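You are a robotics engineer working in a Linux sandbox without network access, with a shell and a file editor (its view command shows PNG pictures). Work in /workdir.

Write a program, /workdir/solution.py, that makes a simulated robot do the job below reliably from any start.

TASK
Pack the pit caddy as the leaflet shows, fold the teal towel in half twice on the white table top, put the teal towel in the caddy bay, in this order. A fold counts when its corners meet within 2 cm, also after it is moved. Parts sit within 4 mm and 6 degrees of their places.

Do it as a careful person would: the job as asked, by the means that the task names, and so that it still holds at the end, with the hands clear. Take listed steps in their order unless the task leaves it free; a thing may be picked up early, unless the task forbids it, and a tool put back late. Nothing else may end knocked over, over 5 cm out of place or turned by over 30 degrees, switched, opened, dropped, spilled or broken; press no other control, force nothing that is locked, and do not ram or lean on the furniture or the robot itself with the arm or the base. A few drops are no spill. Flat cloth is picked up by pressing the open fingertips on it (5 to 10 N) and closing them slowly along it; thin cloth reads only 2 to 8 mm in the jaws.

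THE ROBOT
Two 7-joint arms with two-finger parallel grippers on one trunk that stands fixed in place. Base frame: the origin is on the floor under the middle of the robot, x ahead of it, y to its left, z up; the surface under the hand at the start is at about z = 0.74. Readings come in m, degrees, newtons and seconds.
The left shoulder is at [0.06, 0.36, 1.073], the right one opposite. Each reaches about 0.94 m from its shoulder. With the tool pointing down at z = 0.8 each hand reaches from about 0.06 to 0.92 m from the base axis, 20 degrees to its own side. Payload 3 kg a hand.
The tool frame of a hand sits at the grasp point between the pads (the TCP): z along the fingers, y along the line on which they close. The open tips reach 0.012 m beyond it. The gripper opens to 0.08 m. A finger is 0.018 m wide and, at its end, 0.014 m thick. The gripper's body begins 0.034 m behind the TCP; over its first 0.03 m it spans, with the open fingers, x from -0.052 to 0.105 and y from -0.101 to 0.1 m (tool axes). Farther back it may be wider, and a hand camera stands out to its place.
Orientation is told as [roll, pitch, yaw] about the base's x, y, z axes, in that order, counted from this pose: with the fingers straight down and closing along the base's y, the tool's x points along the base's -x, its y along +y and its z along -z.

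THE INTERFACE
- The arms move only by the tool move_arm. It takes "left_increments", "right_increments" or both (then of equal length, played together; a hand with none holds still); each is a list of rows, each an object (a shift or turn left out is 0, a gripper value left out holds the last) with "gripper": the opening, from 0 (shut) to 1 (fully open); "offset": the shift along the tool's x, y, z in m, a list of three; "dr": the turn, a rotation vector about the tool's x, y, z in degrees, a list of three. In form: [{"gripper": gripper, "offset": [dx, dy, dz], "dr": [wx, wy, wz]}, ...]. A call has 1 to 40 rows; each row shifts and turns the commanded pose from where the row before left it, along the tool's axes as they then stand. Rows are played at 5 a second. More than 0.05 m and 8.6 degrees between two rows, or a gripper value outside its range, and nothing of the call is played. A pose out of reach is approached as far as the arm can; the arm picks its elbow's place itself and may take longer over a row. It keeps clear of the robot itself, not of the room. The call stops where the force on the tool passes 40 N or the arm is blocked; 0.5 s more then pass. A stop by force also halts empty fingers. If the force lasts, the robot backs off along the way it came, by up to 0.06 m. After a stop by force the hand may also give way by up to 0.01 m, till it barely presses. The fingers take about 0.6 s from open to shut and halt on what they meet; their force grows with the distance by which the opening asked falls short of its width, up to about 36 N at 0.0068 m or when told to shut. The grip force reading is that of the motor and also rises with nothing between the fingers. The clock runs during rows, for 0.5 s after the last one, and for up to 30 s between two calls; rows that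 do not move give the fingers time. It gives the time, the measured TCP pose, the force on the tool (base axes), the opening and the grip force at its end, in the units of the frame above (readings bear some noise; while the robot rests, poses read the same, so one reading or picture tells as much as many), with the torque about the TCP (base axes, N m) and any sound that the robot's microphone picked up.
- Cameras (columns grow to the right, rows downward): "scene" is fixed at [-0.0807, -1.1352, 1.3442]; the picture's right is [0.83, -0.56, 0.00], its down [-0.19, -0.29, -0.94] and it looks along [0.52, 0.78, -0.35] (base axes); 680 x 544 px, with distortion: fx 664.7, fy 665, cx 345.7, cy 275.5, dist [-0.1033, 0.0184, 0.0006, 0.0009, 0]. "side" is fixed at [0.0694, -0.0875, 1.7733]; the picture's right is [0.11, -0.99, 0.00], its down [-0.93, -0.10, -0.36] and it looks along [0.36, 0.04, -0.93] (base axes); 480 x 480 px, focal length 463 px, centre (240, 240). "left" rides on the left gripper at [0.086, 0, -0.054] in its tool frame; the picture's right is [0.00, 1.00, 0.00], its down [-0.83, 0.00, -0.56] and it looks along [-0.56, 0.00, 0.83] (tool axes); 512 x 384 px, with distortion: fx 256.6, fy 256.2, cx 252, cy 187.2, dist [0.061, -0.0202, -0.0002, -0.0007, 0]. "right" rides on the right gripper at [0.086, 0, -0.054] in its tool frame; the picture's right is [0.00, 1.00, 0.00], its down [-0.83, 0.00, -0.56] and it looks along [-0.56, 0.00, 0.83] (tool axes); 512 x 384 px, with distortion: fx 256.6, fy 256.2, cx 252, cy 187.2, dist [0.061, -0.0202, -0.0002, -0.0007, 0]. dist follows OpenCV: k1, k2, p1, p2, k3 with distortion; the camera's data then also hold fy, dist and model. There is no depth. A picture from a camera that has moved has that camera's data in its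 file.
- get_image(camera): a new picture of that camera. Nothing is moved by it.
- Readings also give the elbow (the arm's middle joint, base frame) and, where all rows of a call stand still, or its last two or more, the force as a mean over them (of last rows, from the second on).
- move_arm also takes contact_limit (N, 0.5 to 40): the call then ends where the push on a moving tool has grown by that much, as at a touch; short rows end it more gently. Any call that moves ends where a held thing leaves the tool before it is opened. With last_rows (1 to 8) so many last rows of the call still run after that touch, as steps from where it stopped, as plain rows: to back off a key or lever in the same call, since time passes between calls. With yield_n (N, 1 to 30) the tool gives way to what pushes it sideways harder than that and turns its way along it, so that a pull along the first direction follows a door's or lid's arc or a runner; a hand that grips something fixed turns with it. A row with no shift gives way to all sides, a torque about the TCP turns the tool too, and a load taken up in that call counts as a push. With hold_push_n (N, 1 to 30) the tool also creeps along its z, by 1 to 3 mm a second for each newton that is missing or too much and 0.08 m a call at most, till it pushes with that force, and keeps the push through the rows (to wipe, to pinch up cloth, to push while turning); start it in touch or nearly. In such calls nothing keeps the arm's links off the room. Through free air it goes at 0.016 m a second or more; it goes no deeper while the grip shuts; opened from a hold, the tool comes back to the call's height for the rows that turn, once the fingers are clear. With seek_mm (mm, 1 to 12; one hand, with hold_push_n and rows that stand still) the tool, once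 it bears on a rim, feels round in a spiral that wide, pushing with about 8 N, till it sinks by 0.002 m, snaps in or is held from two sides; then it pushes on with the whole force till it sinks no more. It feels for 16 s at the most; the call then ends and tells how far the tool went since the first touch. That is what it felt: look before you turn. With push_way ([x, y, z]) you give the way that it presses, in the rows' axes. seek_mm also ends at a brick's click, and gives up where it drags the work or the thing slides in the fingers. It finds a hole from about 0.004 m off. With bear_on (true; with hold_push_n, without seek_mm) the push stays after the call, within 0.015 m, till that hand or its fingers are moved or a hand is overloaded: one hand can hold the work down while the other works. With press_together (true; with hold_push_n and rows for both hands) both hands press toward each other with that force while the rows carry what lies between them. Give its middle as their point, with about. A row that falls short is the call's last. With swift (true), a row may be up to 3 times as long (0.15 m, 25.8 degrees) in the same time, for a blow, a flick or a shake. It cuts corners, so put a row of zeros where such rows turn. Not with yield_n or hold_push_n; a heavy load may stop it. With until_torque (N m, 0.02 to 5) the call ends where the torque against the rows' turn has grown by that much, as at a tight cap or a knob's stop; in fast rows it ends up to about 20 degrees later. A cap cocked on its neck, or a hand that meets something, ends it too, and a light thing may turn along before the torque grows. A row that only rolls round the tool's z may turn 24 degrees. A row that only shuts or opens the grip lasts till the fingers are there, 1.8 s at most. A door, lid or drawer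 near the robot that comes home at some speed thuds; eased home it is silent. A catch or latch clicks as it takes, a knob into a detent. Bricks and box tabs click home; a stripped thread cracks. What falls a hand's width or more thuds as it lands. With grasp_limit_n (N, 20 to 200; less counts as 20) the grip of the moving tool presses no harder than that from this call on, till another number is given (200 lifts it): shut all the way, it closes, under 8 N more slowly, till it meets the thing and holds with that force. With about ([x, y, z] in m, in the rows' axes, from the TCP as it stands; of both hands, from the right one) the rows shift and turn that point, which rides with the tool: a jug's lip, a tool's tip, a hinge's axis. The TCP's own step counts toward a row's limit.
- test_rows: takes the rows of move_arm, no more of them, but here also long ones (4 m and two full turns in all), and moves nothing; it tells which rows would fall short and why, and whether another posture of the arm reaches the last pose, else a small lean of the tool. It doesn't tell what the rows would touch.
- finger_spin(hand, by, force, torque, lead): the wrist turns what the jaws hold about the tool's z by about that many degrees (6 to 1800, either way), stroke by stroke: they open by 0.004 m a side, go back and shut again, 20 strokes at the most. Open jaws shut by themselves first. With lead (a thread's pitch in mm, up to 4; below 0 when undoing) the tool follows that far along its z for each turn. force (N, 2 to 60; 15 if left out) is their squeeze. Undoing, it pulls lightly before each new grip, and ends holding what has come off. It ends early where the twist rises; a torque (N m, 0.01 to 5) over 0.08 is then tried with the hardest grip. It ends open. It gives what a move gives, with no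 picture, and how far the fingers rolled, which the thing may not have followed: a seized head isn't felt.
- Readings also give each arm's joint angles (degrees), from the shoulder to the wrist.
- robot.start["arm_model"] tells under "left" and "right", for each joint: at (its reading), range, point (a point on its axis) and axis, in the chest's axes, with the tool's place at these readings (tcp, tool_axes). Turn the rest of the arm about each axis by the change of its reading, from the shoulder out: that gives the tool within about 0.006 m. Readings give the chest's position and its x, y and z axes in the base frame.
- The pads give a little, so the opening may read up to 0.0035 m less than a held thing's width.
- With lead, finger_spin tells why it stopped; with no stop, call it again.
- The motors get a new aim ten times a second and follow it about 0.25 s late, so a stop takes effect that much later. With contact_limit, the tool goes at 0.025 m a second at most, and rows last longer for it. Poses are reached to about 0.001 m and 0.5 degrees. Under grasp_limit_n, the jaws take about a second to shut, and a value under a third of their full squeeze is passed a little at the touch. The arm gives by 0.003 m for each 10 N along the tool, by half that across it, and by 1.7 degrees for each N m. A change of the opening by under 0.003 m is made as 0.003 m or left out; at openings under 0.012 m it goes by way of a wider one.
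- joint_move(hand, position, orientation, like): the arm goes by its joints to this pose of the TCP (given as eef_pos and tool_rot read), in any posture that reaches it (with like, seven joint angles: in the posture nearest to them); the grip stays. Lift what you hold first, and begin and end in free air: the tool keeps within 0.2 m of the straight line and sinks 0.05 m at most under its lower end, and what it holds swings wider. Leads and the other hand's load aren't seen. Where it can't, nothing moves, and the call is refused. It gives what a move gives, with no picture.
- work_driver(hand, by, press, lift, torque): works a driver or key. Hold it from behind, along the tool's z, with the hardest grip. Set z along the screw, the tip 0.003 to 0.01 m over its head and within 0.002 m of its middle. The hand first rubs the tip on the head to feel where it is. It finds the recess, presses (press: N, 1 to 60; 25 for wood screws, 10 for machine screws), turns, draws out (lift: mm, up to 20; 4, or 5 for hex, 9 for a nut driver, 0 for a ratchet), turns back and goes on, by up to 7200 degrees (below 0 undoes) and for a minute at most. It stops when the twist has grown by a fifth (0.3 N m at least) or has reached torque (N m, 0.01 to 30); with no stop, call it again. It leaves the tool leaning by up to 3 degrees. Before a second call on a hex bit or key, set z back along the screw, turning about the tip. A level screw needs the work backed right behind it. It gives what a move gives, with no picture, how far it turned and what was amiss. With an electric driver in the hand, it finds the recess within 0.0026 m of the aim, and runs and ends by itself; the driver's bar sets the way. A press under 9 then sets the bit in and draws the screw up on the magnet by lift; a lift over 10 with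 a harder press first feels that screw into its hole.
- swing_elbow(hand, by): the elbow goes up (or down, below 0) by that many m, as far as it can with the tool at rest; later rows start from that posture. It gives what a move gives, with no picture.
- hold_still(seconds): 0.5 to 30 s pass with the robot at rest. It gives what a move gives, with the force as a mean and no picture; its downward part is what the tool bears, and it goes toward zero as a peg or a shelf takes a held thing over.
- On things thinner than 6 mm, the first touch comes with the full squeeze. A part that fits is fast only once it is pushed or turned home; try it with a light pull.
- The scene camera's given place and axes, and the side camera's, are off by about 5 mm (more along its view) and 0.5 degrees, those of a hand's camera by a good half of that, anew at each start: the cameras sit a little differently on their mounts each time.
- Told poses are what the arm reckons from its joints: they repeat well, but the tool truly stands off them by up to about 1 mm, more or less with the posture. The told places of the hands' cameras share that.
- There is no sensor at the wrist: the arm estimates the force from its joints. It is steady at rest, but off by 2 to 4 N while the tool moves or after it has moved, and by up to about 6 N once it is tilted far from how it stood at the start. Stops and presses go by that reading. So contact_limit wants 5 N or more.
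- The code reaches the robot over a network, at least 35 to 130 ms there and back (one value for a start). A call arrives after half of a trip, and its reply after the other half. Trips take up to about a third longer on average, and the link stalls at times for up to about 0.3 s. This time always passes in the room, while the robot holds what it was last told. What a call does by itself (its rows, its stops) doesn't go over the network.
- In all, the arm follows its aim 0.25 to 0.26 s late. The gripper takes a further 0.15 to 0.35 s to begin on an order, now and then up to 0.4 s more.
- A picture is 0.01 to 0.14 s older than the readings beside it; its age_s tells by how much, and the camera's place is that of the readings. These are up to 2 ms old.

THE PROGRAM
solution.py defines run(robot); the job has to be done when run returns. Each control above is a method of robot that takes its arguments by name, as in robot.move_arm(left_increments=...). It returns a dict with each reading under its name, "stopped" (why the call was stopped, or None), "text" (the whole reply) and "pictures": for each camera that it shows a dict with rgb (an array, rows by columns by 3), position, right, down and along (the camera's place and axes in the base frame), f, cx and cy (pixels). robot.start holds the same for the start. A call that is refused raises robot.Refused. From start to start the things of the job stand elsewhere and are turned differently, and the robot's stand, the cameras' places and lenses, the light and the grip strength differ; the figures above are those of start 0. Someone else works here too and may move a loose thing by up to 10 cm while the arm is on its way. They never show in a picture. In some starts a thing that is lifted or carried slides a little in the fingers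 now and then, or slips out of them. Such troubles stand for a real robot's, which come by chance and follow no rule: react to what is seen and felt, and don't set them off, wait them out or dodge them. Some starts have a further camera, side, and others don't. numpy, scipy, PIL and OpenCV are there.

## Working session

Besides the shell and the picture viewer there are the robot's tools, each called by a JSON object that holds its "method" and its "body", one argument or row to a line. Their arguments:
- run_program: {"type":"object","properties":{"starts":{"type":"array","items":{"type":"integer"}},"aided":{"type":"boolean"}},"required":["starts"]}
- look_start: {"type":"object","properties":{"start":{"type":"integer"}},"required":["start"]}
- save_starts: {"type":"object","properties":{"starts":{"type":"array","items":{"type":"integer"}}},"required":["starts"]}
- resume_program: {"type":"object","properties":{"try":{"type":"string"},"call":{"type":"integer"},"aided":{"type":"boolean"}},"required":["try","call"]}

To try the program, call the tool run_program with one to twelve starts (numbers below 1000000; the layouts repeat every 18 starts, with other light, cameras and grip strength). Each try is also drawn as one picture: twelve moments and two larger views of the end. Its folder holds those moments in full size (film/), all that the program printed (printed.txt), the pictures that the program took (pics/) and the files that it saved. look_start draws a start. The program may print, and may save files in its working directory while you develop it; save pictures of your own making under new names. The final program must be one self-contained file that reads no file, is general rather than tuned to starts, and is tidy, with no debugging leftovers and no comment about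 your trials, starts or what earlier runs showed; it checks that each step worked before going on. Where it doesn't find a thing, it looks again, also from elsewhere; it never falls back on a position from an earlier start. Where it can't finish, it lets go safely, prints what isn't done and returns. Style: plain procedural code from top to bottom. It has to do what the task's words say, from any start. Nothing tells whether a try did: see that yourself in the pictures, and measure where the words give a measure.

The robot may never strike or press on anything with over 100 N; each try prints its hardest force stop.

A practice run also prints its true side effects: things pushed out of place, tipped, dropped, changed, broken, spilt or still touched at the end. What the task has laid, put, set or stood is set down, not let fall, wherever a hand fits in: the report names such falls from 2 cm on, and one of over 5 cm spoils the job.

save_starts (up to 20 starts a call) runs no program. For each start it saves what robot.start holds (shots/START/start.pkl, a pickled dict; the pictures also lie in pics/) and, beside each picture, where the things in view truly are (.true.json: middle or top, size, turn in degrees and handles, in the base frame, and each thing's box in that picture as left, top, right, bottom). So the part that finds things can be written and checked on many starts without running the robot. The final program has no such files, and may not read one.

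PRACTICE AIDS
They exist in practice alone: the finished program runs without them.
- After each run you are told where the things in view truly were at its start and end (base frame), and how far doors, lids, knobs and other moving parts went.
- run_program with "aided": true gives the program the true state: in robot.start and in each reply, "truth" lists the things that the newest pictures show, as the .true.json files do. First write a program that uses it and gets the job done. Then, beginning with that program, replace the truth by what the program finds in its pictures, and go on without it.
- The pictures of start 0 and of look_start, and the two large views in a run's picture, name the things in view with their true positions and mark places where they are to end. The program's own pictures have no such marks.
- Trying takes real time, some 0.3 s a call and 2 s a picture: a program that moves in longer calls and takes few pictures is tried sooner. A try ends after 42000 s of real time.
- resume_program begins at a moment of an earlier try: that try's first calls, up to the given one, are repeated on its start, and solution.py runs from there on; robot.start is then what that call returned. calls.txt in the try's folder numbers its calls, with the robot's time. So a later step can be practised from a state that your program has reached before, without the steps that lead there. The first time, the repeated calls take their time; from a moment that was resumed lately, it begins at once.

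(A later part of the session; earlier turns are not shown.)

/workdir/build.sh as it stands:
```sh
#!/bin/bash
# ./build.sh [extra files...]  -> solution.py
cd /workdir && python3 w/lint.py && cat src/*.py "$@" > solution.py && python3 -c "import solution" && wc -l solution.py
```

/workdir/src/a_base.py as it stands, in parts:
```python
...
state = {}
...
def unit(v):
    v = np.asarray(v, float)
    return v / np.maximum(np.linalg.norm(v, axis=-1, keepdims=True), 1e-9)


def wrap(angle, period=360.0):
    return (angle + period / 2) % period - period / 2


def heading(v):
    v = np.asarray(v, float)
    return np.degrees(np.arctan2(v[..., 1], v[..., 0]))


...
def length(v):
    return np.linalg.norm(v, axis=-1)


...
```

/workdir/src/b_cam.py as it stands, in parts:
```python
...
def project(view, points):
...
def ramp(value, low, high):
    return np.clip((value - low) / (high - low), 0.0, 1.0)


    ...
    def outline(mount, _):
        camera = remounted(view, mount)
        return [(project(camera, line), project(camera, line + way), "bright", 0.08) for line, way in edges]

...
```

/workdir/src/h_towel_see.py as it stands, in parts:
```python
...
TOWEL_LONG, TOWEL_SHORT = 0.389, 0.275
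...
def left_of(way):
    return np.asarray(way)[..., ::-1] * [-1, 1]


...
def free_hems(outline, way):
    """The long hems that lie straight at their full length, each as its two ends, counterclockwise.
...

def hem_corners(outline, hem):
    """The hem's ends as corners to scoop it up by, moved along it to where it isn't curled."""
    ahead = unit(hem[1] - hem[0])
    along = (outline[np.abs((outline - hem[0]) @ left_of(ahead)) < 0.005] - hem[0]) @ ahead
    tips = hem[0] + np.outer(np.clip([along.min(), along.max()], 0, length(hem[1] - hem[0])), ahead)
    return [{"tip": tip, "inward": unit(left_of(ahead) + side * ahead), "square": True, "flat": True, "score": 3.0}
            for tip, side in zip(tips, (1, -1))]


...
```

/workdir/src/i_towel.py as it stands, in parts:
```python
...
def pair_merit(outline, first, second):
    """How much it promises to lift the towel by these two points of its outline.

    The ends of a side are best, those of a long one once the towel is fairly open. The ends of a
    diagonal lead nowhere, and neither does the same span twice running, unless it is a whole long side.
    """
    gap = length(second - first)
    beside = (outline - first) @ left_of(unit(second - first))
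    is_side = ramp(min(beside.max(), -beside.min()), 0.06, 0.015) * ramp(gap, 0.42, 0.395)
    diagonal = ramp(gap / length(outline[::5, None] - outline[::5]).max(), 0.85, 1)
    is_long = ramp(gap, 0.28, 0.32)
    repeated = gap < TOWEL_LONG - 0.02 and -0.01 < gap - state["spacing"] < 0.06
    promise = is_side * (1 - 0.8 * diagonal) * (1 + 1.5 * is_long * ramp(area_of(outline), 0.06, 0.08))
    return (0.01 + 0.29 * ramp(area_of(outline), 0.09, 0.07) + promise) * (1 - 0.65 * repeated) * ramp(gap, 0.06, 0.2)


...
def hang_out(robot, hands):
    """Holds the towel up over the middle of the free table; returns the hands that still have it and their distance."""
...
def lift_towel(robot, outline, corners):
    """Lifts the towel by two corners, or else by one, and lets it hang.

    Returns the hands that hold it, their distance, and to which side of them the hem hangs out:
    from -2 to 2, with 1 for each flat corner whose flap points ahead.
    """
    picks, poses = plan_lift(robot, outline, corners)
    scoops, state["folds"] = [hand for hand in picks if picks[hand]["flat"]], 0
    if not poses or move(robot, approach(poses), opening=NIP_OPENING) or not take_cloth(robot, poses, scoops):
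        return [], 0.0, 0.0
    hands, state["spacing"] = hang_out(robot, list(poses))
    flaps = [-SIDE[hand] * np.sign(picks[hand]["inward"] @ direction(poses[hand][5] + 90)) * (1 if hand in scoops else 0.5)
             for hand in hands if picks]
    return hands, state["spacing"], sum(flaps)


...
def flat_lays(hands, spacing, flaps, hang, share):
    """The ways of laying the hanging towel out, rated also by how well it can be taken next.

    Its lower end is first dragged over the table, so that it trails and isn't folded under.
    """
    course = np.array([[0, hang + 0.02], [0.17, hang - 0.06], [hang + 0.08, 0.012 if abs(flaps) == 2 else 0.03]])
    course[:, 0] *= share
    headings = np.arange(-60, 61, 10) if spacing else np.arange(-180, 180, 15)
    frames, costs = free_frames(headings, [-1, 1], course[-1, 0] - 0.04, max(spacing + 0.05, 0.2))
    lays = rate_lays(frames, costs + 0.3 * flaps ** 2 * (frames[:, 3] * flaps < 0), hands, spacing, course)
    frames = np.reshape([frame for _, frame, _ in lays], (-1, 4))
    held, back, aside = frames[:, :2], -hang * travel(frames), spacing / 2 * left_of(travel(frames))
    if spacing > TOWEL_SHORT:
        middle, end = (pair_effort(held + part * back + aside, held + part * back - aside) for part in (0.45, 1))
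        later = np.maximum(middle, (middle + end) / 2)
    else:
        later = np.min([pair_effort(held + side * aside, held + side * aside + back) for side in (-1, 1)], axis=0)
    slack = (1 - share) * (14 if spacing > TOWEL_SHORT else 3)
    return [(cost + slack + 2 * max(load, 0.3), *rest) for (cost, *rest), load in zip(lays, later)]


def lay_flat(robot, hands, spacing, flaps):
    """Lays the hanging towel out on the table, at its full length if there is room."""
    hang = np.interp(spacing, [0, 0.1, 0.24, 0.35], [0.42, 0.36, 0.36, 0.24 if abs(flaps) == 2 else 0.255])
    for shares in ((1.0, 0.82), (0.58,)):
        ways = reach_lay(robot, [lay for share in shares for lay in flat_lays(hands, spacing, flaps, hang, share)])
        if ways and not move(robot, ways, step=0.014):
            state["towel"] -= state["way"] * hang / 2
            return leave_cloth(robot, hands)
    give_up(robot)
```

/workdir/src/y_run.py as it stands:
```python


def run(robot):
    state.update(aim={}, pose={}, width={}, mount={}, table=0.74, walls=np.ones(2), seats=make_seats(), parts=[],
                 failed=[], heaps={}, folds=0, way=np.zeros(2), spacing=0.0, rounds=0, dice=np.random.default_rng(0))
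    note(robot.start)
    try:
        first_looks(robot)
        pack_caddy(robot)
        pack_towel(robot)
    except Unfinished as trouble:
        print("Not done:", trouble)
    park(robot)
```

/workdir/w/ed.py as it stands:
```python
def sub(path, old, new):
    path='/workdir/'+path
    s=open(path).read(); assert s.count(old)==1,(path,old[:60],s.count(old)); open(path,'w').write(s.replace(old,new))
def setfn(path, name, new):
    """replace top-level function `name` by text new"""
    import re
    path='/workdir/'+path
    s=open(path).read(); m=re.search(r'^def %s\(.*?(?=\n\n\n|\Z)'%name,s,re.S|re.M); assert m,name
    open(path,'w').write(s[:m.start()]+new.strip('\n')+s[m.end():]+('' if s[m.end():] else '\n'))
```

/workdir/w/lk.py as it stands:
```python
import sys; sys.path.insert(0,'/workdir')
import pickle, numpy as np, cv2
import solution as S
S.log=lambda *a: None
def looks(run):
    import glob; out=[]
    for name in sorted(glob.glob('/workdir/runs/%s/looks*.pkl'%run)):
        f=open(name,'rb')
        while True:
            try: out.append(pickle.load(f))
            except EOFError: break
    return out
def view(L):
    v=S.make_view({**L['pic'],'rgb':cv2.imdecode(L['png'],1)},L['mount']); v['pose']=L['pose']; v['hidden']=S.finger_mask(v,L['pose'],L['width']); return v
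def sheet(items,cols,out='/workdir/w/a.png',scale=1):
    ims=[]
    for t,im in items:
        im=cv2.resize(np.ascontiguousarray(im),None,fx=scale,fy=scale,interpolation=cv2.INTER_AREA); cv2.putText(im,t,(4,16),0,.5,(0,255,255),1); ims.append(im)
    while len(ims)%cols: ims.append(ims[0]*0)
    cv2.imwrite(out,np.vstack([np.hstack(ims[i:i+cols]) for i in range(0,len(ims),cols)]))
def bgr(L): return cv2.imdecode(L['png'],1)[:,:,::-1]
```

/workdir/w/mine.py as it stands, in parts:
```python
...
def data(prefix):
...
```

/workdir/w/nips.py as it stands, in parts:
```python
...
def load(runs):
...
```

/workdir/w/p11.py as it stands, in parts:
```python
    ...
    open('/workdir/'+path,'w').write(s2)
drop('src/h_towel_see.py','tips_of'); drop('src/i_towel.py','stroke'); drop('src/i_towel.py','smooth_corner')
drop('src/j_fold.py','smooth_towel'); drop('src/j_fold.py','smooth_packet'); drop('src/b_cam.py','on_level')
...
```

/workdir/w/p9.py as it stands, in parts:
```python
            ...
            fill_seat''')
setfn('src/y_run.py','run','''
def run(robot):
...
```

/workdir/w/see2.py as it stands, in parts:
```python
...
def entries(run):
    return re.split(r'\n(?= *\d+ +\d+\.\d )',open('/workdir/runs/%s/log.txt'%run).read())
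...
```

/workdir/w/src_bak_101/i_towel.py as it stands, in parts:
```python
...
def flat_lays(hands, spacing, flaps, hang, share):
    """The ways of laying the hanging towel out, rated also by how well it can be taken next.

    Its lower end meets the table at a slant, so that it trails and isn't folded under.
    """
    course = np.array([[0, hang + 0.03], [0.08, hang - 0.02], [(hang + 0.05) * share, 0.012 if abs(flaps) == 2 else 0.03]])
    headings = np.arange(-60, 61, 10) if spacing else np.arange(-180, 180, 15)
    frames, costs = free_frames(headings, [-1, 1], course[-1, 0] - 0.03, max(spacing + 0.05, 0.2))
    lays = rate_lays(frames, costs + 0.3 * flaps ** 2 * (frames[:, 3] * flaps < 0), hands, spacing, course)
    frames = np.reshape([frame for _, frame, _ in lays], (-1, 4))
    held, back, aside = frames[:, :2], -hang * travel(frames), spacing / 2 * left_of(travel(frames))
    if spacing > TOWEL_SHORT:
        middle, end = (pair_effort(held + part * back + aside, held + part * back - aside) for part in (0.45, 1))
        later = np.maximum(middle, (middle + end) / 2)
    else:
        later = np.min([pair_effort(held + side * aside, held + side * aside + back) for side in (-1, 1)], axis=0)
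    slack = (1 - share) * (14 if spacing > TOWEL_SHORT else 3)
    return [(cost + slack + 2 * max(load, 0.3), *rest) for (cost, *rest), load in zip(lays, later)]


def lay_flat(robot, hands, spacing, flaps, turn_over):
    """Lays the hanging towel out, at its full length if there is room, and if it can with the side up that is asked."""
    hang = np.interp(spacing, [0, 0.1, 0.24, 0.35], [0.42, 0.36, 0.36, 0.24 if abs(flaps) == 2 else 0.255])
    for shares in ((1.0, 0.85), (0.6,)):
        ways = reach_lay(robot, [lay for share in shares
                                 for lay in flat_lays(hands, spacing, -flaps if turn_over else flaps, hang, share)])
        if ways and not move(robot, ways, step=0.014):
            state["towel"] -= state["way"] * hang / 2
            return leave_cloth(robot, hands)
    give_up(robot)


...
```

View /workdir/w/a.png

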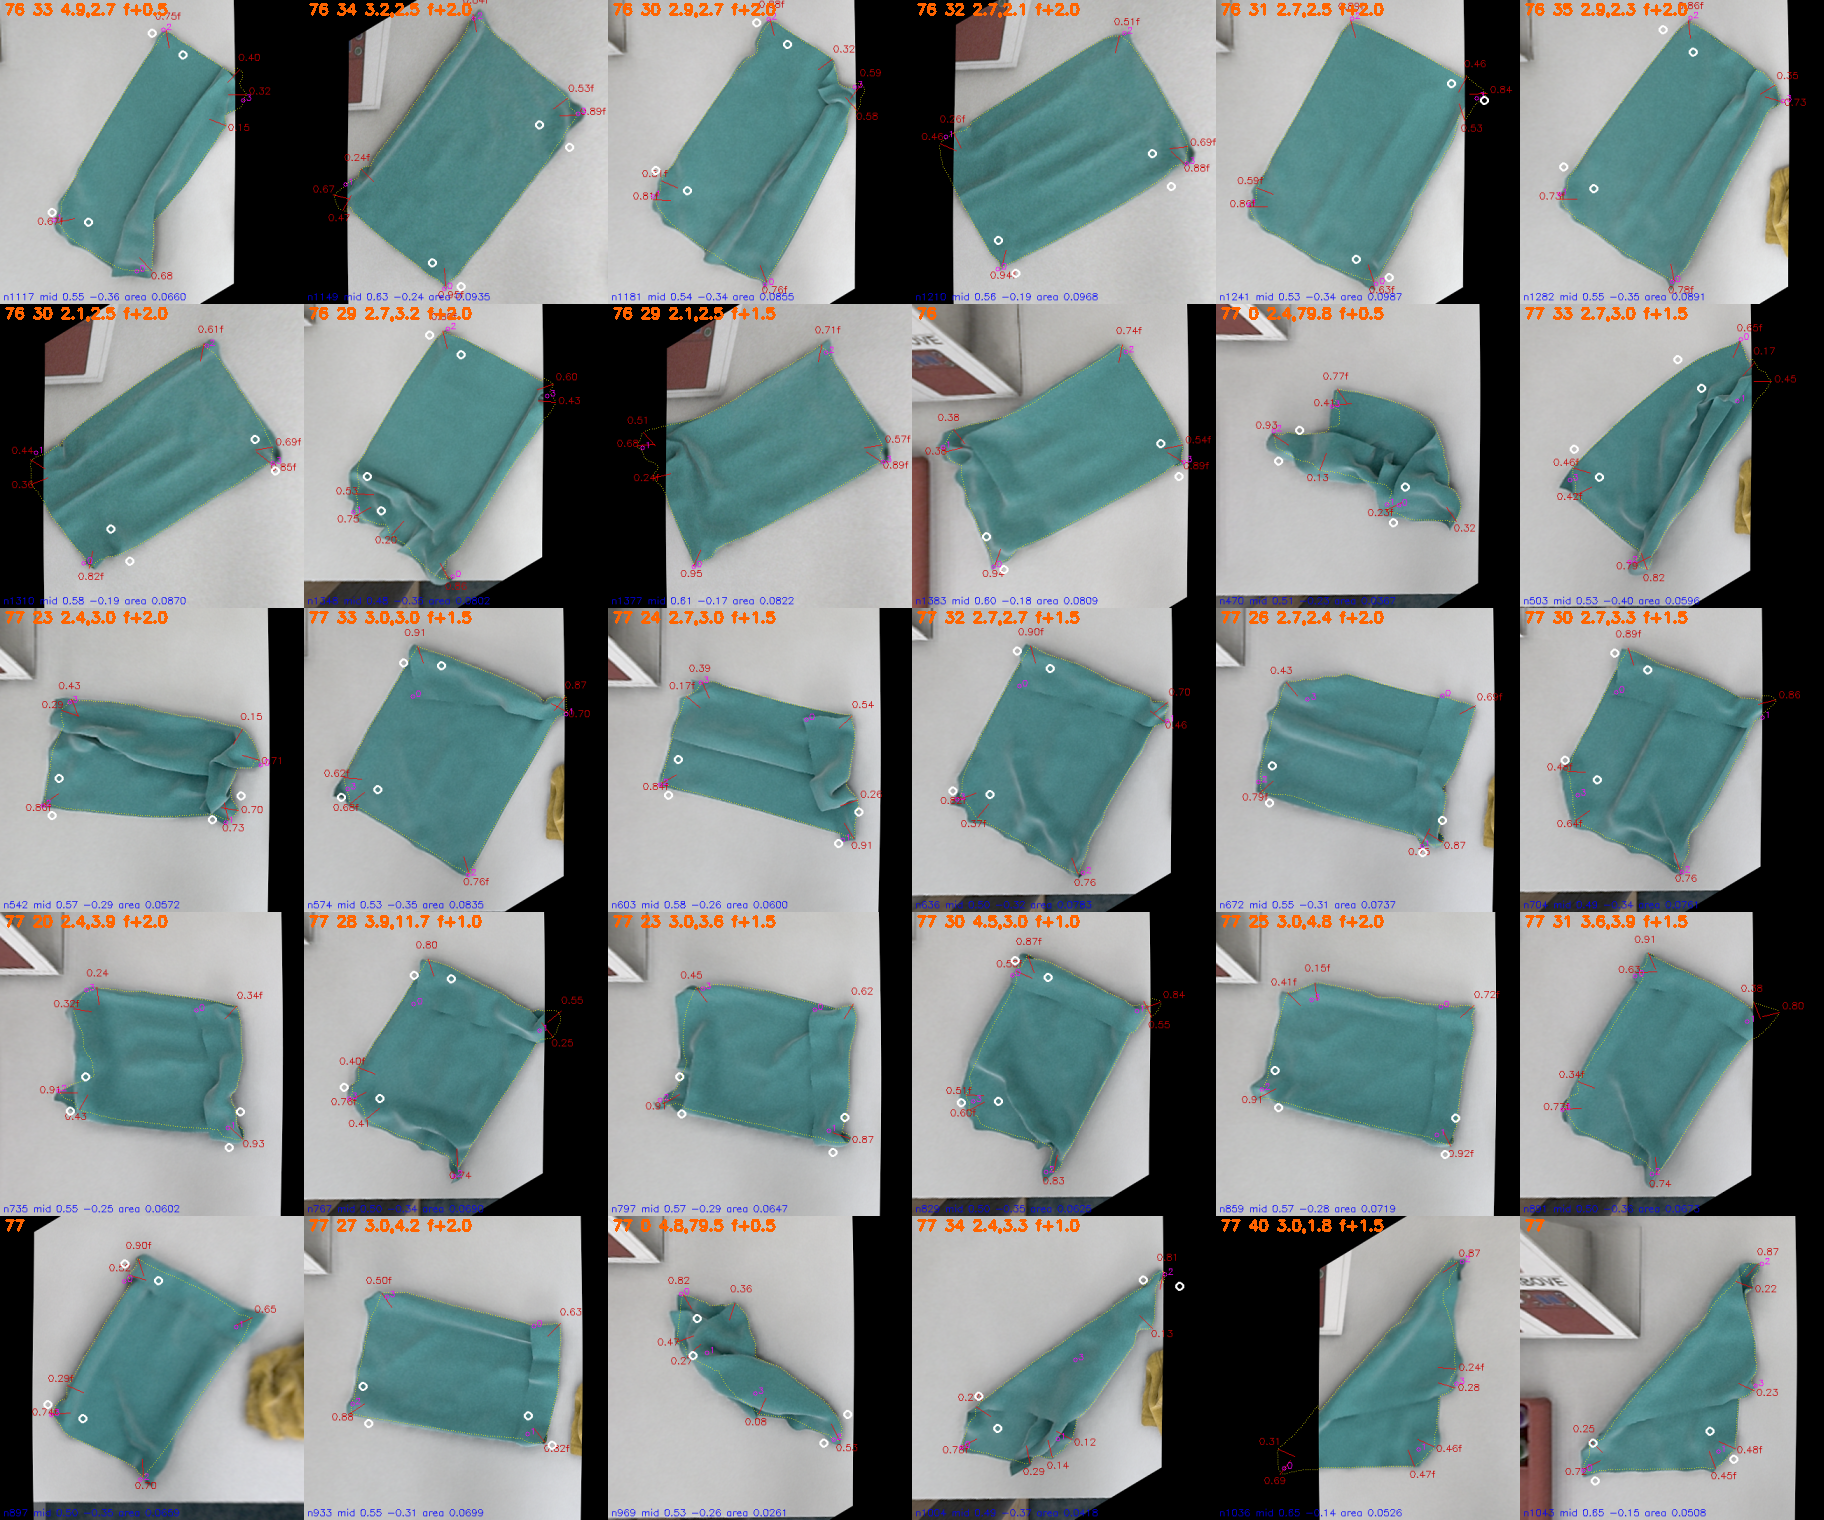

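```bash
cd /workdir; cd w; cat mine.py; cat > t54.py <<'E'
# rounds: grips vs truth
import sys,glob,re,numpy as np,pickle
from see2 import entries
from collections import defaultdict
def rounds(p):
  out=[]
  for d in sorted(glob.glob('/workdir/runs/%s_*'%p)):
    run=d.split('/')[-1]; R=[]; tc=None; k=0
    for l in entries(run):
        w=l.split()
        if len(w)<3: continue
        if w[2]=='TRUE': k+=1; n=int(w[0]); tc=np.array([float(x) for x in re.findall(r'\[([^\]]*)\]',l)[0].split()]).reshape(4,3)
        if w[2]=='>' and w[3]=='lift_towel': R.append(dict(run=run,k=k,n=n,tc=tc,kind='lift',g={},hang=[],miss=0))
        if w[2]=='>' and w[3]=='fold_along': R.append(dict(run=run,k=k,n=n,tc=tc,kind='F',g={},hang=[],miss=0))
        if w[2]=='>' and w[3]=='fold_across': R.append(dict(run=run,k=k,n=n,tc=tc,kind='X',g={},hang=[],miss=0))
        if w[2]=='nip' and R and R[-1]['kind']=='lift':
            m=re.search(r'\{(left|right):\[([^\]]*)\]',l); R[-1]['miss']+=m[1] in R[-1]['g']; R[-1]['g'][m[1]]=np.array([float(x) for x in m[2].split()])
        if w[2]=='pull_taut' and R: R[-1]['pull']=float(l.split('->')[1].split()[0])
        if w[2]=='HANG' and R: R[-1]['hang'].append(float(re.search(r'\], ([\d.]+)\]',l)[1]))
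    for i,r in enumerate(R):
        f=[j for j in range(i+1,len(R)) if R[j]['kind']=='F']; r['togo']=f[0]-i if f else None; r['left']=len(R)-i-1
        if r['kind']=='lift':
            e=[(np.linalg.norm(r['tc'][:,:2]-g[:2],axis=1)) for g in r['g'].values()]; r['e']=[x.min() for x in e]; ids=[int(x.argmin()) for x in e]
            ok=sum(x<.042 for x in r['e'])
            if not r['hang']: c='none'
            elif len(e)==1: c='single'
            elif r['hang'][-1]==0: c='lost'+('@pull' if 'pull' in r else '@lift')
            elif ok==2: c={0:'same',2:'diag'}.get((ids[0]-ids[1])%4) or ('short' if sorted(ids) in([0,1],[2,3]) else 'long')
            else: c='true%d'%ok
            r['c']=c
    out+=R
  return out
if __name__=='__main__':
  for p in sys.argv[1:]:
    T=defaultdict(list); R=rounds(p)
    for r in R:
        if r['kind']=='lift': T[r['c']].append(r)
    print(p,'F',sum(r['kind']=='F' for r in R))
    for c,v in sorted(T.items()): print('  %-10s %3d  F next %2d, within 3: %2d'%(c,len(v),sum(r['togo']==1 for r in v),sum((r['togo'] or 9)<=3 for r in v)))
E
python3 t54.py 096 097 101 102
```

```text
# dataset of all see_towel views: run, n, outline, truth, way, folds, plan images
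from lk import *
import glob,os
def data(prefix):
    name='/workdir/w/see_%s.pkl'%prefix
    if os.path.exists(name): return pickle.load(open(name,'rb'))
    out=[]
    for d in sorted(glob.glob('/workdir/runs/%s_*'%prefix)):
        run=d.split('/')[-1]; Ls=[L for L in looks(run) if L['by'] in('<listcomp>','see_towel')]
        if not Ls: continue
        st=pickle.load(open(d+'/state.pkl','rb'))
        for a,b in zip(Ls[::2],Ls[1::2]):
            S.state.update(st); S.state.update(b['state']); vs=[view(a),view(b)]; o=S.towel_outline(vs,*S.work_area())
            t=[t for t in (b['truth'] or []) if 'towel' in t['name']]
            if o is None or not t: continue
            lo=o.min(0)-.03; hi=o.max(0)+.03
            out.append(dict(run=run,n=b['n'],o=o,tc=np.array(t[0]['own_corners']),way=b['state']['way'],folds=b['state']['folds'],lo=lo,at=[v['at'] for v in vs],
                bright=S.plan_view(vs,'bright',lo,hi,.001).astype(np.float16) if b['state']['folds'] else None,teal=S.plan_view(vs,'teal',lo,hi,.001).astype(np.float16) if b['state']['folds'] else None))
    pickle.dump(out,open(name,'wb')); return out
if __name__=='__main__':
    import sys
    print(len(data(sys.argv[1])))
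096 F 33
  diag        31  F next  2, within 3: 10
  long        62  F next 25, within 3: 35
  lost@pull    3  F next  0, within 3:  0
  none        15  F next  0, within 3:  0
  short       26  F next  5, within 3: 15
  single      41  F next  0, within 3:  5
  true0        3  F next  0, within 3:  1
  true1       40  F next  0, within 3: 13
097 F 32
  diag        22  F next  2, within 3:  8
  long       109  F next 29, within 3: 52
  lost@lift    2  F next  0, within 3:  0
  lost@pull    1  F next  0, within 3:  0
  none         6  F next  0, within 3:  1
  short       14  F next  1, within 3:  6
  single      25  F next  0, within 3:  5
  true0        4  F next  0, within 3:  1
  true1       33  F next  0, within 3:  6
101 F 17
  diag        24  F next  1, within 3:  5
  long        81  F next 12, within 3: 29
  lost@pull    2  F next  0, within 3:  0
  none         2  F next  0, within 3:  0
  short       13  F next  2, within 3:  6
  single      11  F next  0, within 3:  0
  true0       12  F next  0, within 3:  1
  true1       23  F next  2, within 3:  9
102 F 14
  diag        19  F next  0, within 3:  2
  long        59  F next 12, within 3: 22
  lost@lift    1  F next  0, within 3:  0
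  lost@pull    6  F next  0, within 3:  1
  none        26  F next  0, within 3:  0
  short        9  F next  0, within 3:  2
  single       6  F next  0, within 3:  0
  true0        5  F next  0, within 3:  0
  true1       40  F next  2, within 3: 13
```

```bash
cd /workdir/w; (cd ..; ./build.sh >/dev/null); cat > t55.py <<'E'
from mine import *
from t54 import rounds
from collections import defaultdict
rows=[]
for p in('096','097','101','102'):
    D=defaultdict(list)
    for e in data(p): D[e['run']].append(e)
    hist={}; R=rounds(p)
    for i,r in enumerate(R):
        H=hist.setdefault(r['run'],[[] for _ in range(4)])
        if r['kind']!='lift' or not r['g']: continue
        e=[e for e in D[r['run']] if e['n']<=r['n']][-1]; o=e['o']; ids=[]
        for g in r['g'].values():
            d=np.linalg.norm(r['tc'][:,:2]-g[:2],axis=1); k=int(d.argmin()); ids.append(k)
            j=np.linalg.norm(o-r['tc'][k,:2],axis=1).argmin(); oo=np.roll(o,-j,0); inward=S.left_of(S.unit(oo[15]-oo[-15]))
            if d[k]<.06: H[k].append((abs(S.wrap(g[5]+90-S.heading(inward),180)),d[k],i,abs(S.wrap(g[5]-S.heading(inward))),g[4]))
        if r['c']!='long' or i+1>=len(R) or R[i+1]['run']!=r['run']: continue
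        nx=[x for x in D[r['run']] if x['n']>r['n']]; nx=nx[1] if len(nx)>1 and nx[1]['n']-nx[0]['n']<10 else nx[0]
        hems=[h for h in S.free_hems(nx['o'],nx['way']) if S.left_of(S.unit(h[1]-h[0]))@nx['way']>.7]
        for k in set(range(4))-set(ids):
            c=nx['tc'][k]; err=np.linalg.norm(np.c_[hems[0],[.741]*2]-c,axis=1).min() if hems else np.nan
            rows.append(dict(p=p,n=len(H[k]),last=H[k][-1] if H[k] else None,err=err*1000,z=(c[2]-.74)*1000,sp=r['hang'][-1],age=i-H[k][-1][2] if H[k] else 0))
pickle.dump(rows,open('t55.pkl','wb'))
def show(name,f):
    T=defaultdict(list)
    for r in rows: T[f(r)].append(r)
    print(name)
    for k in sorted(T,key=str):
        e=np.array([r['err'] for r in T[k]]); ok=e[np.isfinite(e)]
        if len(ok): print('  %-12s n%3d hem %.2f  err med %.0f  <12: %.2f  z med %.0f'%(k,len(e),len(ok)/len(e),np.median(ok),np.mean(ok<12),np.median([r['z'] for r in T[k]])))
show('batch',lambda r:r['p']); show('grips',lambda r:min(r['n'],7)); show('closing',lambda r:r['last'] and int((r['last'][0]+7)//22.5))
show('dist',lambda r:r['last'] and int(r['last'][1]*1000//8*8)); show('age',lambda r:min(r['age'],4)); show('spacing',lambda r:int(r['sp']*50)*2); show('pitch',lambda r:r['last'] and r['last'][4]); show('facing',lambda r:r['last'] and int(r['last'][3]//36))
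E
python3 t55.py
```

```text
batch
  096          n118 hem 0.58  err med 7  <12: 0.76  z med 1
  097          n204 hem 0.50  err med 9  <12: 0.60  z med 5
  101          n156 hem 0.82  err med 12  <12: 0.50  z med 3
  102          n116 hem 0.38  err med 14  <12: 0.45  z med 4
grips
  0            n 41 hem 0.44  err med 6  <12: 0.78  z med 1
  1            n 54 hem 0.52  err med 7  <12: 0.82  z med 1
  2            n 59 hem 0.54  err med 8  <12: 0.75  z med 3
  3            n 69 hem 0.58  err med 11  <12: 0.62  z med 5
  4            n 63 hem 0.56  err med 10  <12: 0.57  z med 6
  5            n 64 hem 0.62  err med 11  <12: 0.50  z med 6
  6            n 72 hem 0.53  err med 10  <12: 0.58  z med 2
  7            n172 hem 0.65  err med 14  <12: 0.44  z med 5
closing
  0            n 54 hem 0.39  err med 7  <12: 0.67  z med 3
  1            n 67 hem 0.54  err med 12  <12: 0.58  z med 5
  2            n245 hem 0.64  err med 9  <12: 0.59  z med 4
  3            n154 hem 0.61  err med 13  <12: 0.47  z med 3
  4            n 33 hem 0.48  err med 7  <12: 0.75  z med 3
  None         n 41 hem 0.44  err med 6  <12: 0.78  z med 1
dist
  0            n 11 hem 0.55  err med 17  <12: 0.17  z med 5
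  16           n164 hem 0.65  err med 12  <12: 0.52  z med 6
  24           n194 hem 0.61  err med 9  <12: 0.61  z med 3
  32           n 70 hem 0.51  err med 8  <12: 0.67  z med 1
  40           n 45 hem 0.44  err med 10  <12: 0.55  z med 7
  48           n 13 hem 0.69  err med 8  <12: 0.67  z med 5
  56           n  8 hem 0.38  err med 11  <12: 0.67  z med 5
  8            n 48 hem 0.52  err med 14  <12: 0.44  z med 4
  None         n 41 hem 0.44  err med 6  <12: 0.78  z med 1
age
  0            n 41 hem 0.44  err med 6  <12: 0.78  z med 1
  1            n375 hem 0.61  err med 10  <12: 0.56  z med 3
  2            n 93 hem 0.57  err med 9  <12: 0.66  z med 3
  3            n 34 hem 0.56  err med 13  <12: 0.47  z med 7
  4            n 51 hem 0.43  err med 14  <12: 0.50  z med 4
spacing
  28           n 46 hem 0.17  err med 15  <12: 0.38  z med 5
  30           n 78 hem 0.21  err med 8  <12: 0.69  z med 4
  32           n112 hem 0.52  err med 11  <12: 0.55  z med 4
  34           n192 hem 0.84  err med 9  <12: 0.59  z med 2
  36           n 90 hem 0.84  err med 11  <12: 0.58  z med 6
  38           n 24 hem 0.75  err med 8  <12: 0.61  z med 5
  40           n  6 hem 0.67  err med 15  <12: 0.25  z med 14
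pitch
  -15.0        n444 hem 0.59  err med 11  <12: 0.54  z med 4
  12.0         n109 hem 0.56  err med 9  <12: 0.66  z med 3
  None         n 41 hem 0.44  err med 6  <12: 0.78  z med 1
facing
  0            n193 hem 0.60  err med 12  <12: 0.49  z med 3
  1            n290 hem 0.62  err med 10  <12: 0.60  z med 4
  2            n 58 hem 0.43  err med 8  <12: 0.64  z med 3
  3            n  2 hem 0.50  err med 28  <12: 0.00  z med 12
  4            n 10 hem 0.40  err med 8  <12: 1.00  z med 3
  None         n 41 hem 0.44  err med 6  <12: 0.78  z med 1
```

```bash
cd /workdir/w; python3 - <<'E'
import pickle,numpy as np
rows=pickle.load(open('t55.pkl','rb'))
for p in('096','097','101','102'):
    e=np.array([r['err'] for r in rows if r['p']==p and r['sp']>.33]); print(p,len(e),np.isfinite(e).mean().round(2),np.mean([r['sp'] for r in rows if r['p']==p]).round(3))
E
grep -h " GAP \|pat_tip\|RECT" ../runs/102_start7[1258]/log.txt | cut -c1-140 | sed 's/\. / /g;s/  */ /g'; grep -A4 "> pat_tip" ../runs/102_start78/log.txt | grep "move\|STOP" | cut -c1-150; cat > t56.py <<'E'
from lk import *
it=[]
for s in (72,75,78):
    for L in looks('102_start%d'%s):
        if L['by']=='look_at_tip':
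            v=view(L); im=np.ascontiguousarray(bgr(L)); tc=np.array([t for t in L['truth'] if 'towel' in t['name']][0]['own_corners']); c=S.project(v,tc.mean(0)).astype(int)
            x0,y0=np.clip(c-[90,70],0,[332,244]); im=cv2.resize(im[y0:y0+140,x0:x0+180],None,fx=2,fy=2,interpolation=cv2.INTER_CUBIC)
            for q in S.project(v,tc): cv2.circle(im,tuple(((q-[x0,y0])*2+.5).astype(int).tolist()),1,(0,0,255),-1)
            it.append(('%d %d z%d'%(s,L['n'],1000*(tc[:,2].max()-.74)),im[::-1,::-1]))
sheet(it,4)
E
python3 t56.py
```

```text
096 84 0.67 0.342
097 116 0.72 0.332
101 128 0.95 0.347
102 46 0.61 0.314
 786 1040.3 RECT [391 136 395 132.] 4.4 -> [[ 0.6108 -0.2042], [0.9404 0.3402]]
1356 2233.4 RECT [392 134 396 133.] 16 -> None
1414 2345.0 RECT [391 132 394 136.] 5.9 -> [[ 0.6019 -0.1156], [0.4867 0.8735]]
1448 2405.9 GAP table 26 [ -8 5 1 9 5 1 3 -10 19 -4 -1 12.]
1448 2405.9 RECT [203 152 195 135.] 14.4 -> None
 509 733.2 RECT [394 131 395 130.] 9.2 -> [[ 0.5988 -0.1467], [0.5002 0.8659]]
 541 794.7 GAP table 19 [-6 0 9 -5 5 4 -2 -3 3 12 -3 2.]
 541 794.7 RECT [198 143 200 138.] 3.9 -> [[ 0.44 -0.0527], [-0.2792 0.9602]]
 560 826.6 GAP table 18 [-5 1 9 -6 3 4 -1 -3 4 12 0 2.]
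 560 826.6 RECT [197 142 199 138.] 4.7 -> [[ 0.407 -0.0069], [-0.3537 0.9354]]
 568 834.9 > pat_tip [ 0.5445 -0.1671] [ 0.8327 -0.5538]
 573 843.9 pat_tip -> None 
 580 849.9 GAP pat 18 [-5 1 8 -6 3 4 -1 -3 3 12 0 2.]
 602 888.7 GAP bay 10 [-2 1 14 -2 3 11 -0 -3 11 5 -2 8.]
 602 888.7 RECT [199 144 206 138.] 3.6 -> [[0.4036 0.2881], [-0.0153 0.9999]]
 539 833.2 RECT [395 138 389 132.] 6 -> [[0.6848 0.0705], [0.986 0.1665]]
 565 883.2 GAP table 22 [-0 -6 1 -8 3 2 -5 4 1 14 -1 1.]
 565 883.2 RECT [196 141 203 137.] 9.8 -> [[0.4412 0.2096], [-0.1908 0.9816]]
 581 909.1 GAP table 13 [ 0 -6 1 -5 3 3 -2 3 1 7 -0 1.]
 581 909.1 RECT [196 144 203 138.] 10 -> [[0.4063 0.2859], [-0.1805 0.9836]]
 607 948.6 GAP bay 14 [ 7 -5 7 -5 3 7 -5 2 6 2 1 5.]
 607 948.6 RECT [203 143 203 140.] 6.6 -> [[0.4029 0.5866], [-0.0007 1 ]]
 620 995.8 RECT [386 134 392 132.] 5.8 -> [[ 0.4353 -0.0335], [-0.9491 -0.3151]]
 647 1049.4 GAP table 23 [-4 -5 11 1 0 24 5 0 1 -2 5 7.]
 647 1049.4 RECT [202 139 198 138.] 3.5 -> [[0.3965 0.1613], [-0.4853 0.8743]]
 663 1075.3 GAP table 24 [-3 -5 12 4 3 25 3 -1 1 -4 3 8.]
 663 1075.3 RECT [199 141 197 137.] 3.3 -> [[0.3547 0.2411], [-0.3386 0.9409]]
 671 1083.0 > pat_tip [0.4867 0.079 ] [ 0.8136 -0.5814]
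 676 1091.5 pat_tip -> None 
 684 1098.7 GAP pat 21 [-2 -5 9 2 1 22 4 0 1 -4 3 6.]
 701 1125.5 GAP bay 22 [-3 -4 14 2 1 27 4 -1 5 -3 3 11.]
 701 1125.5 RECT [203 143 202 138.] 3.8 -> [[0.352 0.5358], [-0.0327 0.9995]]
 708 1132.7 > pat_tip [0.4288 0.3358] [ 0.5889 -0.8082]
 708 1132.7 pat_tip -> None 
 715 1140.5 GAP pat 22 [-3 -4 14 2 1 27 4 -1 5 -3 3 11.]
 674 1085.5  move None [] [l, [0.474  0.0878 0.7604], [-1.3 -1.3  1.1], 0]
 675 1088.4  move None [] [l, [0.4739 0.0874 0.7578], [-3.6  2.3  5.2], 0, [-0.11 -0.21  0.14], [  0.    0.1 -35.7]]
```

View /workdir/w/a.png

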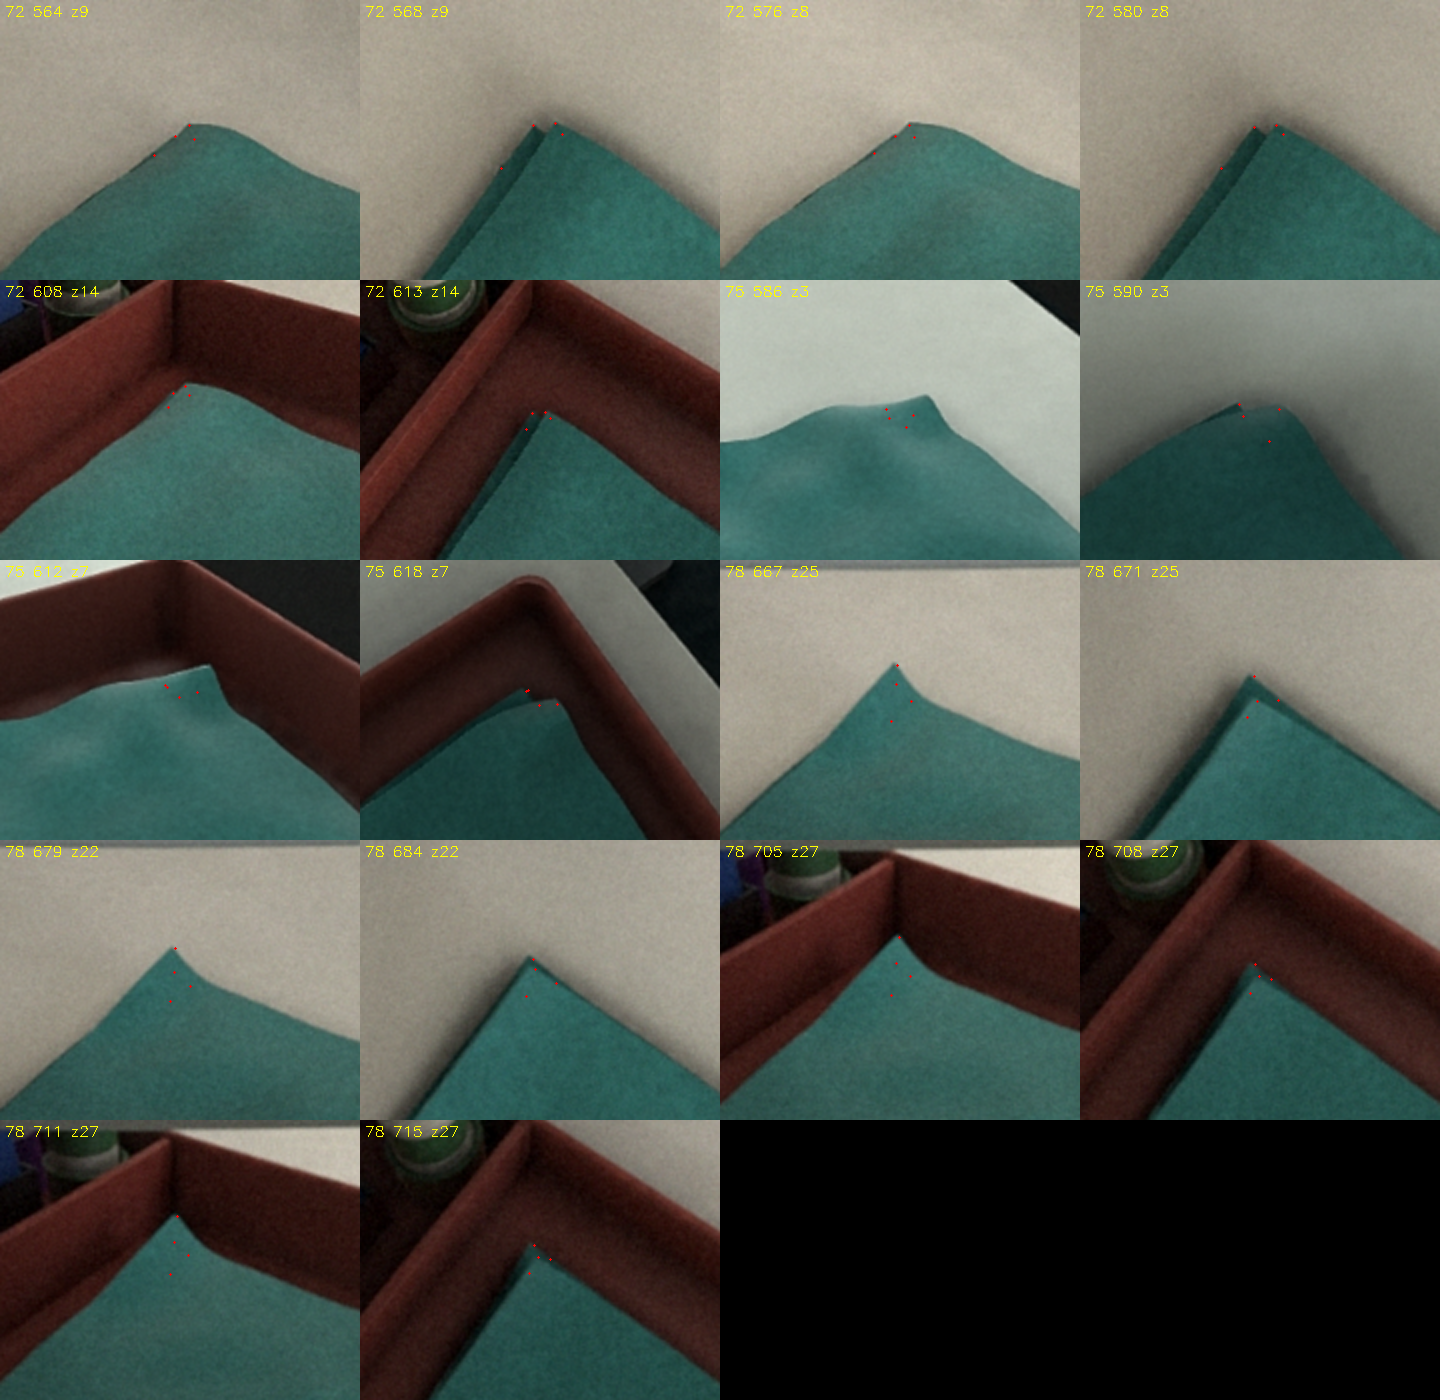

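```bash
cd /workdir/w; python3 - <<'E'
from t54 import *
for p in('096','097','101','102'):
    for r in rounds(p):
        if r.get('c')=='lost@pull':
            g=list(r['g'].values()); print(r['run'],r['n'],'grips %.3f'%np.linalg.norm(g[0][:2]-g[1][:2]),'pull',r['pull'],np.round(r['e'],3))
from ed import *
T='src/i_towel.py'
sub(T,'''    Its lower end is first dragged over the table, so that it trails and isn't folded under.
    """
    course = np.array([[0, hang + 0.02], [0.17, hang - 0.06], [hang + 0.08, 0.012 if abs(flaps) == 2 else 0.03]])
    course[:, 0] *= share''','''    Its lower end meets the table at a slant, so that it trails and isn't folded under.
    """
    release = 0.012 if abs(flaps) == 2 else 0.03
    course = np.array([[0, hang + 0.03], [0.08, hang - 0.02], [(hang + 0.05) * share, release]])''')
sub(T,'course[-1, 0] - 0.04, max(spacing','course[-1, 0] - 0.03, max(spacing')
sub(T,'((1.0, 0.82), (0.58,))','((1.0, 0.85), (0.6,))')
sub(T,'''diagonal lead nowhere, and neither does the same span twice running, unless it is a whole long side.''','''diagonal lead nowhere, and neither does the same span over and over, unless it is a whole long side.''')
sub(T,'''    is_long = ramp(gap, 0.28, 0.32)
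    repeated = gap < TOWEL_LONG - 0.02 and -0.01 < gap - state["spacing"] < 0.06''','''    is_long = ramp(gap, 0.3, 0.365)
    repeats = sum(abs(gap - old) < 0.04 for old in state["spans"][-3:]) * (gap < TOWEL_LONG - 0.025)''')
sub(T,'* (1 - 0.65 * repeated) *','* 0.45 ** repeats *')
sub(T,'''    hands, state["spacing"] = hang_out(robot, list(poses))
''','''    if len(picks) == 2:
        state["spans"].append(length(picks["left"]["tip"] - picks["right"]["tip"]))
    hands, spacing = hang_out(robot, list(poses))
''')
sub(T,'return hands, state["spacing"], sum(flaps)','return hands, spacing, sum(flaps)')
sub('src/y_run.py','spacing=0.0,','spans=[],')
setfn('src/h_towel_see.py','hem_corners','''def hem_corners(outline, hem):
    """The hem's ends as corners to scoop it up by, moved a little along it to where it isn't curled."""
    ahead = unit(hem[1] - hem[0])
    along = (outline[np.abs((outline - hem[0]) @ left_of(ahead)) < 0.008] - hem[0]) @ ahead
    tips = hem[0] + np.outer(np.clip([along.min(), along.max()], 0, length(hem[1] - hem[0])), ahead)
    return [{"tip": tip, "inward": unit(left_of(ahead) + side * ahead), "square": True, "flat": True, "score": 2.0}
            for tip, end, side in zip(tips, hem, (1, -1)) if length(tip - end) < 0.016]
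''')
E
cat e1.py | head -20; cat ck.py; cat e0.py | head -30; grep -n "^ *67[01]" ../runs/102_start78/calls.txt | cut -c1-100
```

```text
096_start42 809 grips 0.269 pull 0.3928 [0.024 0.097]
096_start44 444 grips 0.174 pull 0.2351 [0.033 0.053]
096_start44 1024 grips 0.127 pull 0.2602 [0.111 0.02 ]
097_start55 1401 grips 0.313 pull 0.3379 [0.04  0.035]
101_start63 546 grips 0.292 pull 0.3105 [0.023 0.028]
101_start67 1818 grips 0.231 pull 0.2574 [0.026 0.018]
102_start73 666 grips 0.244 pull 0.2951 [0.034 0.048]
102_start73 972 grips 0.252 pull 0.2999 [0.029 0.006]
102_start74 808 grips 0.287 pull 0.3339 [0.037 0.036]
102_start74 1055 grips 0.157 pull 0.3 [0.054 0.024]
102_start77 433 grips 0.326 pull 0.4142 [0.02  0.035]
102_start77 933 grips 0.302 pull 0.322 [0.023 0.022]
CKPT = 197
_st = stroke
def stroke(robot, hand, pose, outward):
    if _D.get("tipat") is None or length(_D["tipat"] - pose[:2]) > .05:
        tip = pose[:2] + .085 * outward
        hop(robot, {hand: np.r_[tip - .005 * outward, pose[2] + .09, pose[3:]]}, opening=.08); tip_near(look(robot, hand), tip, outward)
    _D["tipat"] = pose[:2]
    _st(robot, hand, pose, outward)
def experiment(robot):
    state.update(way=state["_way"], turned=False, rounds=MOST_ROUNDS - 5)
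    with suppress(Unfinished): fold_towel(robot)
    see_towel(robot)
from lk import *
run,n,i=sys.argv[1],int(sys.argv[2]),int(sys.argv[3])
L=[L for L in looks(run) if L['n']<=n][-1]; s=pickle.load(open('/workdir/runs/%s/state.pkl'%run,'rb')); s.update(L['state']); s['_id']=i; s['_way']=L['state']['way']; s['_folds']=L['state']['folds']
pickle.dump(s,open('/workdir/ckpt/%d.pkl'%i,'wb')); print(L['n'],L['by'],s['_way'],s['towel'])


def tc(robot):
    robot.get_image(camera="scene"); return truth_corners()
def gaps(robot, tag):
    c = tc(robot); w = state["way"]; f = lambda d: np.round(np.r_[d[:2] @ w, d[:2] @ left_of(w), d[2]] * 1000).astype(int)
    print(tag, _D["n"], "1-0", f(c[1] - c[0]), "2-3", f(c[2] - c[3]), "3-0", f(c[3] - c[0]), "z", np.round((c[:, 2] - .74) * 1000).astype(int), list(state["width"].values())); log("TC", tag, c.ravel(), state["aim"]); return c
def pics(robot, tag, hands=HANDS):
    for h in hands: hsnap(robot, h, tag)
def slide_on(robot, h, spot, yaw, way, push=3, pitch=-15, opening=0, step=.003):
    p = fingertips_down(spot, wrist_yaw(h, spot, yaw)[0], pitch)
    move(robot, {h: [raised(p, .04)]}, opening=opening); trust_readings(h); move(robot, {h: [raised(p, .006)]})
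    n = max(int(length(way) / step), 1)
    note(robot.move_arm(**{h + "_increments": [{}] * 5 + [{"offset": (np.r_[way, 0] / n @ tool_axes(p)).tolist()}] * n + [{}]}, hold_push_n=push, push_way=(-UP @ tool_axes(p)).tolist()), exact=[h])
    move(robot, {h: [raised(state["aim"][h], 0.05)]})
def scoop_at(h, edge, inward, yaw, W=.045, out=.007, roll=0, pitch=-15):
    yaw = wrist_yaw(h, edge, yaw)[0]
    pose = fingertips_down(edge + inward * (W / 2 - out), yaw, pitch)
    pose[2] += np.radians(abs(roll)) * (W / 2 + FINGERTIP[2]); pose[3] = roll * np.sign(direction(yaw + 90) @ inward)
    return pose
def rel(robot, tag, first, way=None):
    """corners relative to the ridge hand: along travel, toward the loop hand, up"""
    c = tc(robot); P = state["pose"]; a = unit((P[first] - P[OTHER[first]])[:2]); t = left_of(a) * _D.get("sgn", 1); d = c - P[OTHER[first]][:3]
    q = np.round(np.c_[d[:, :2] @ t, d[:, :2] @ a, d[:, 2]] * 1000).astype(int)
    print("%-7s" % tag, _D["n"], *q, "g%.0f" % (1000 * length(c[:, None] - c).max()), list(state["width"].values())); return c
def crop(robot, tag, at, half=75):
    v = make_view(robot.get_image(camera="scene")["pictures"]["scene"]); u, w = project(v, np.array([at]))[0].astype(int)
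    save_img(tag, cv2.resize(v["raw"][max(w - half, 0):w + half, max(u - half * 4 // 3, 0):u + half * 4 // 3, ::-1], (512, 384), interpolation=cv2.INTER_CUBIC))
def tab(robot, tag):
    loop, outward = _D["frame"]; c = tc(robot); d = c[:, :2] - loop; q = np.round(np.c_[d @ left_of(outward), d @ outward, c[:, 2] - .74] * 1000).astype(int)
670:670 1083.0 s move_arm
671:671 1083.1 s get_image
```

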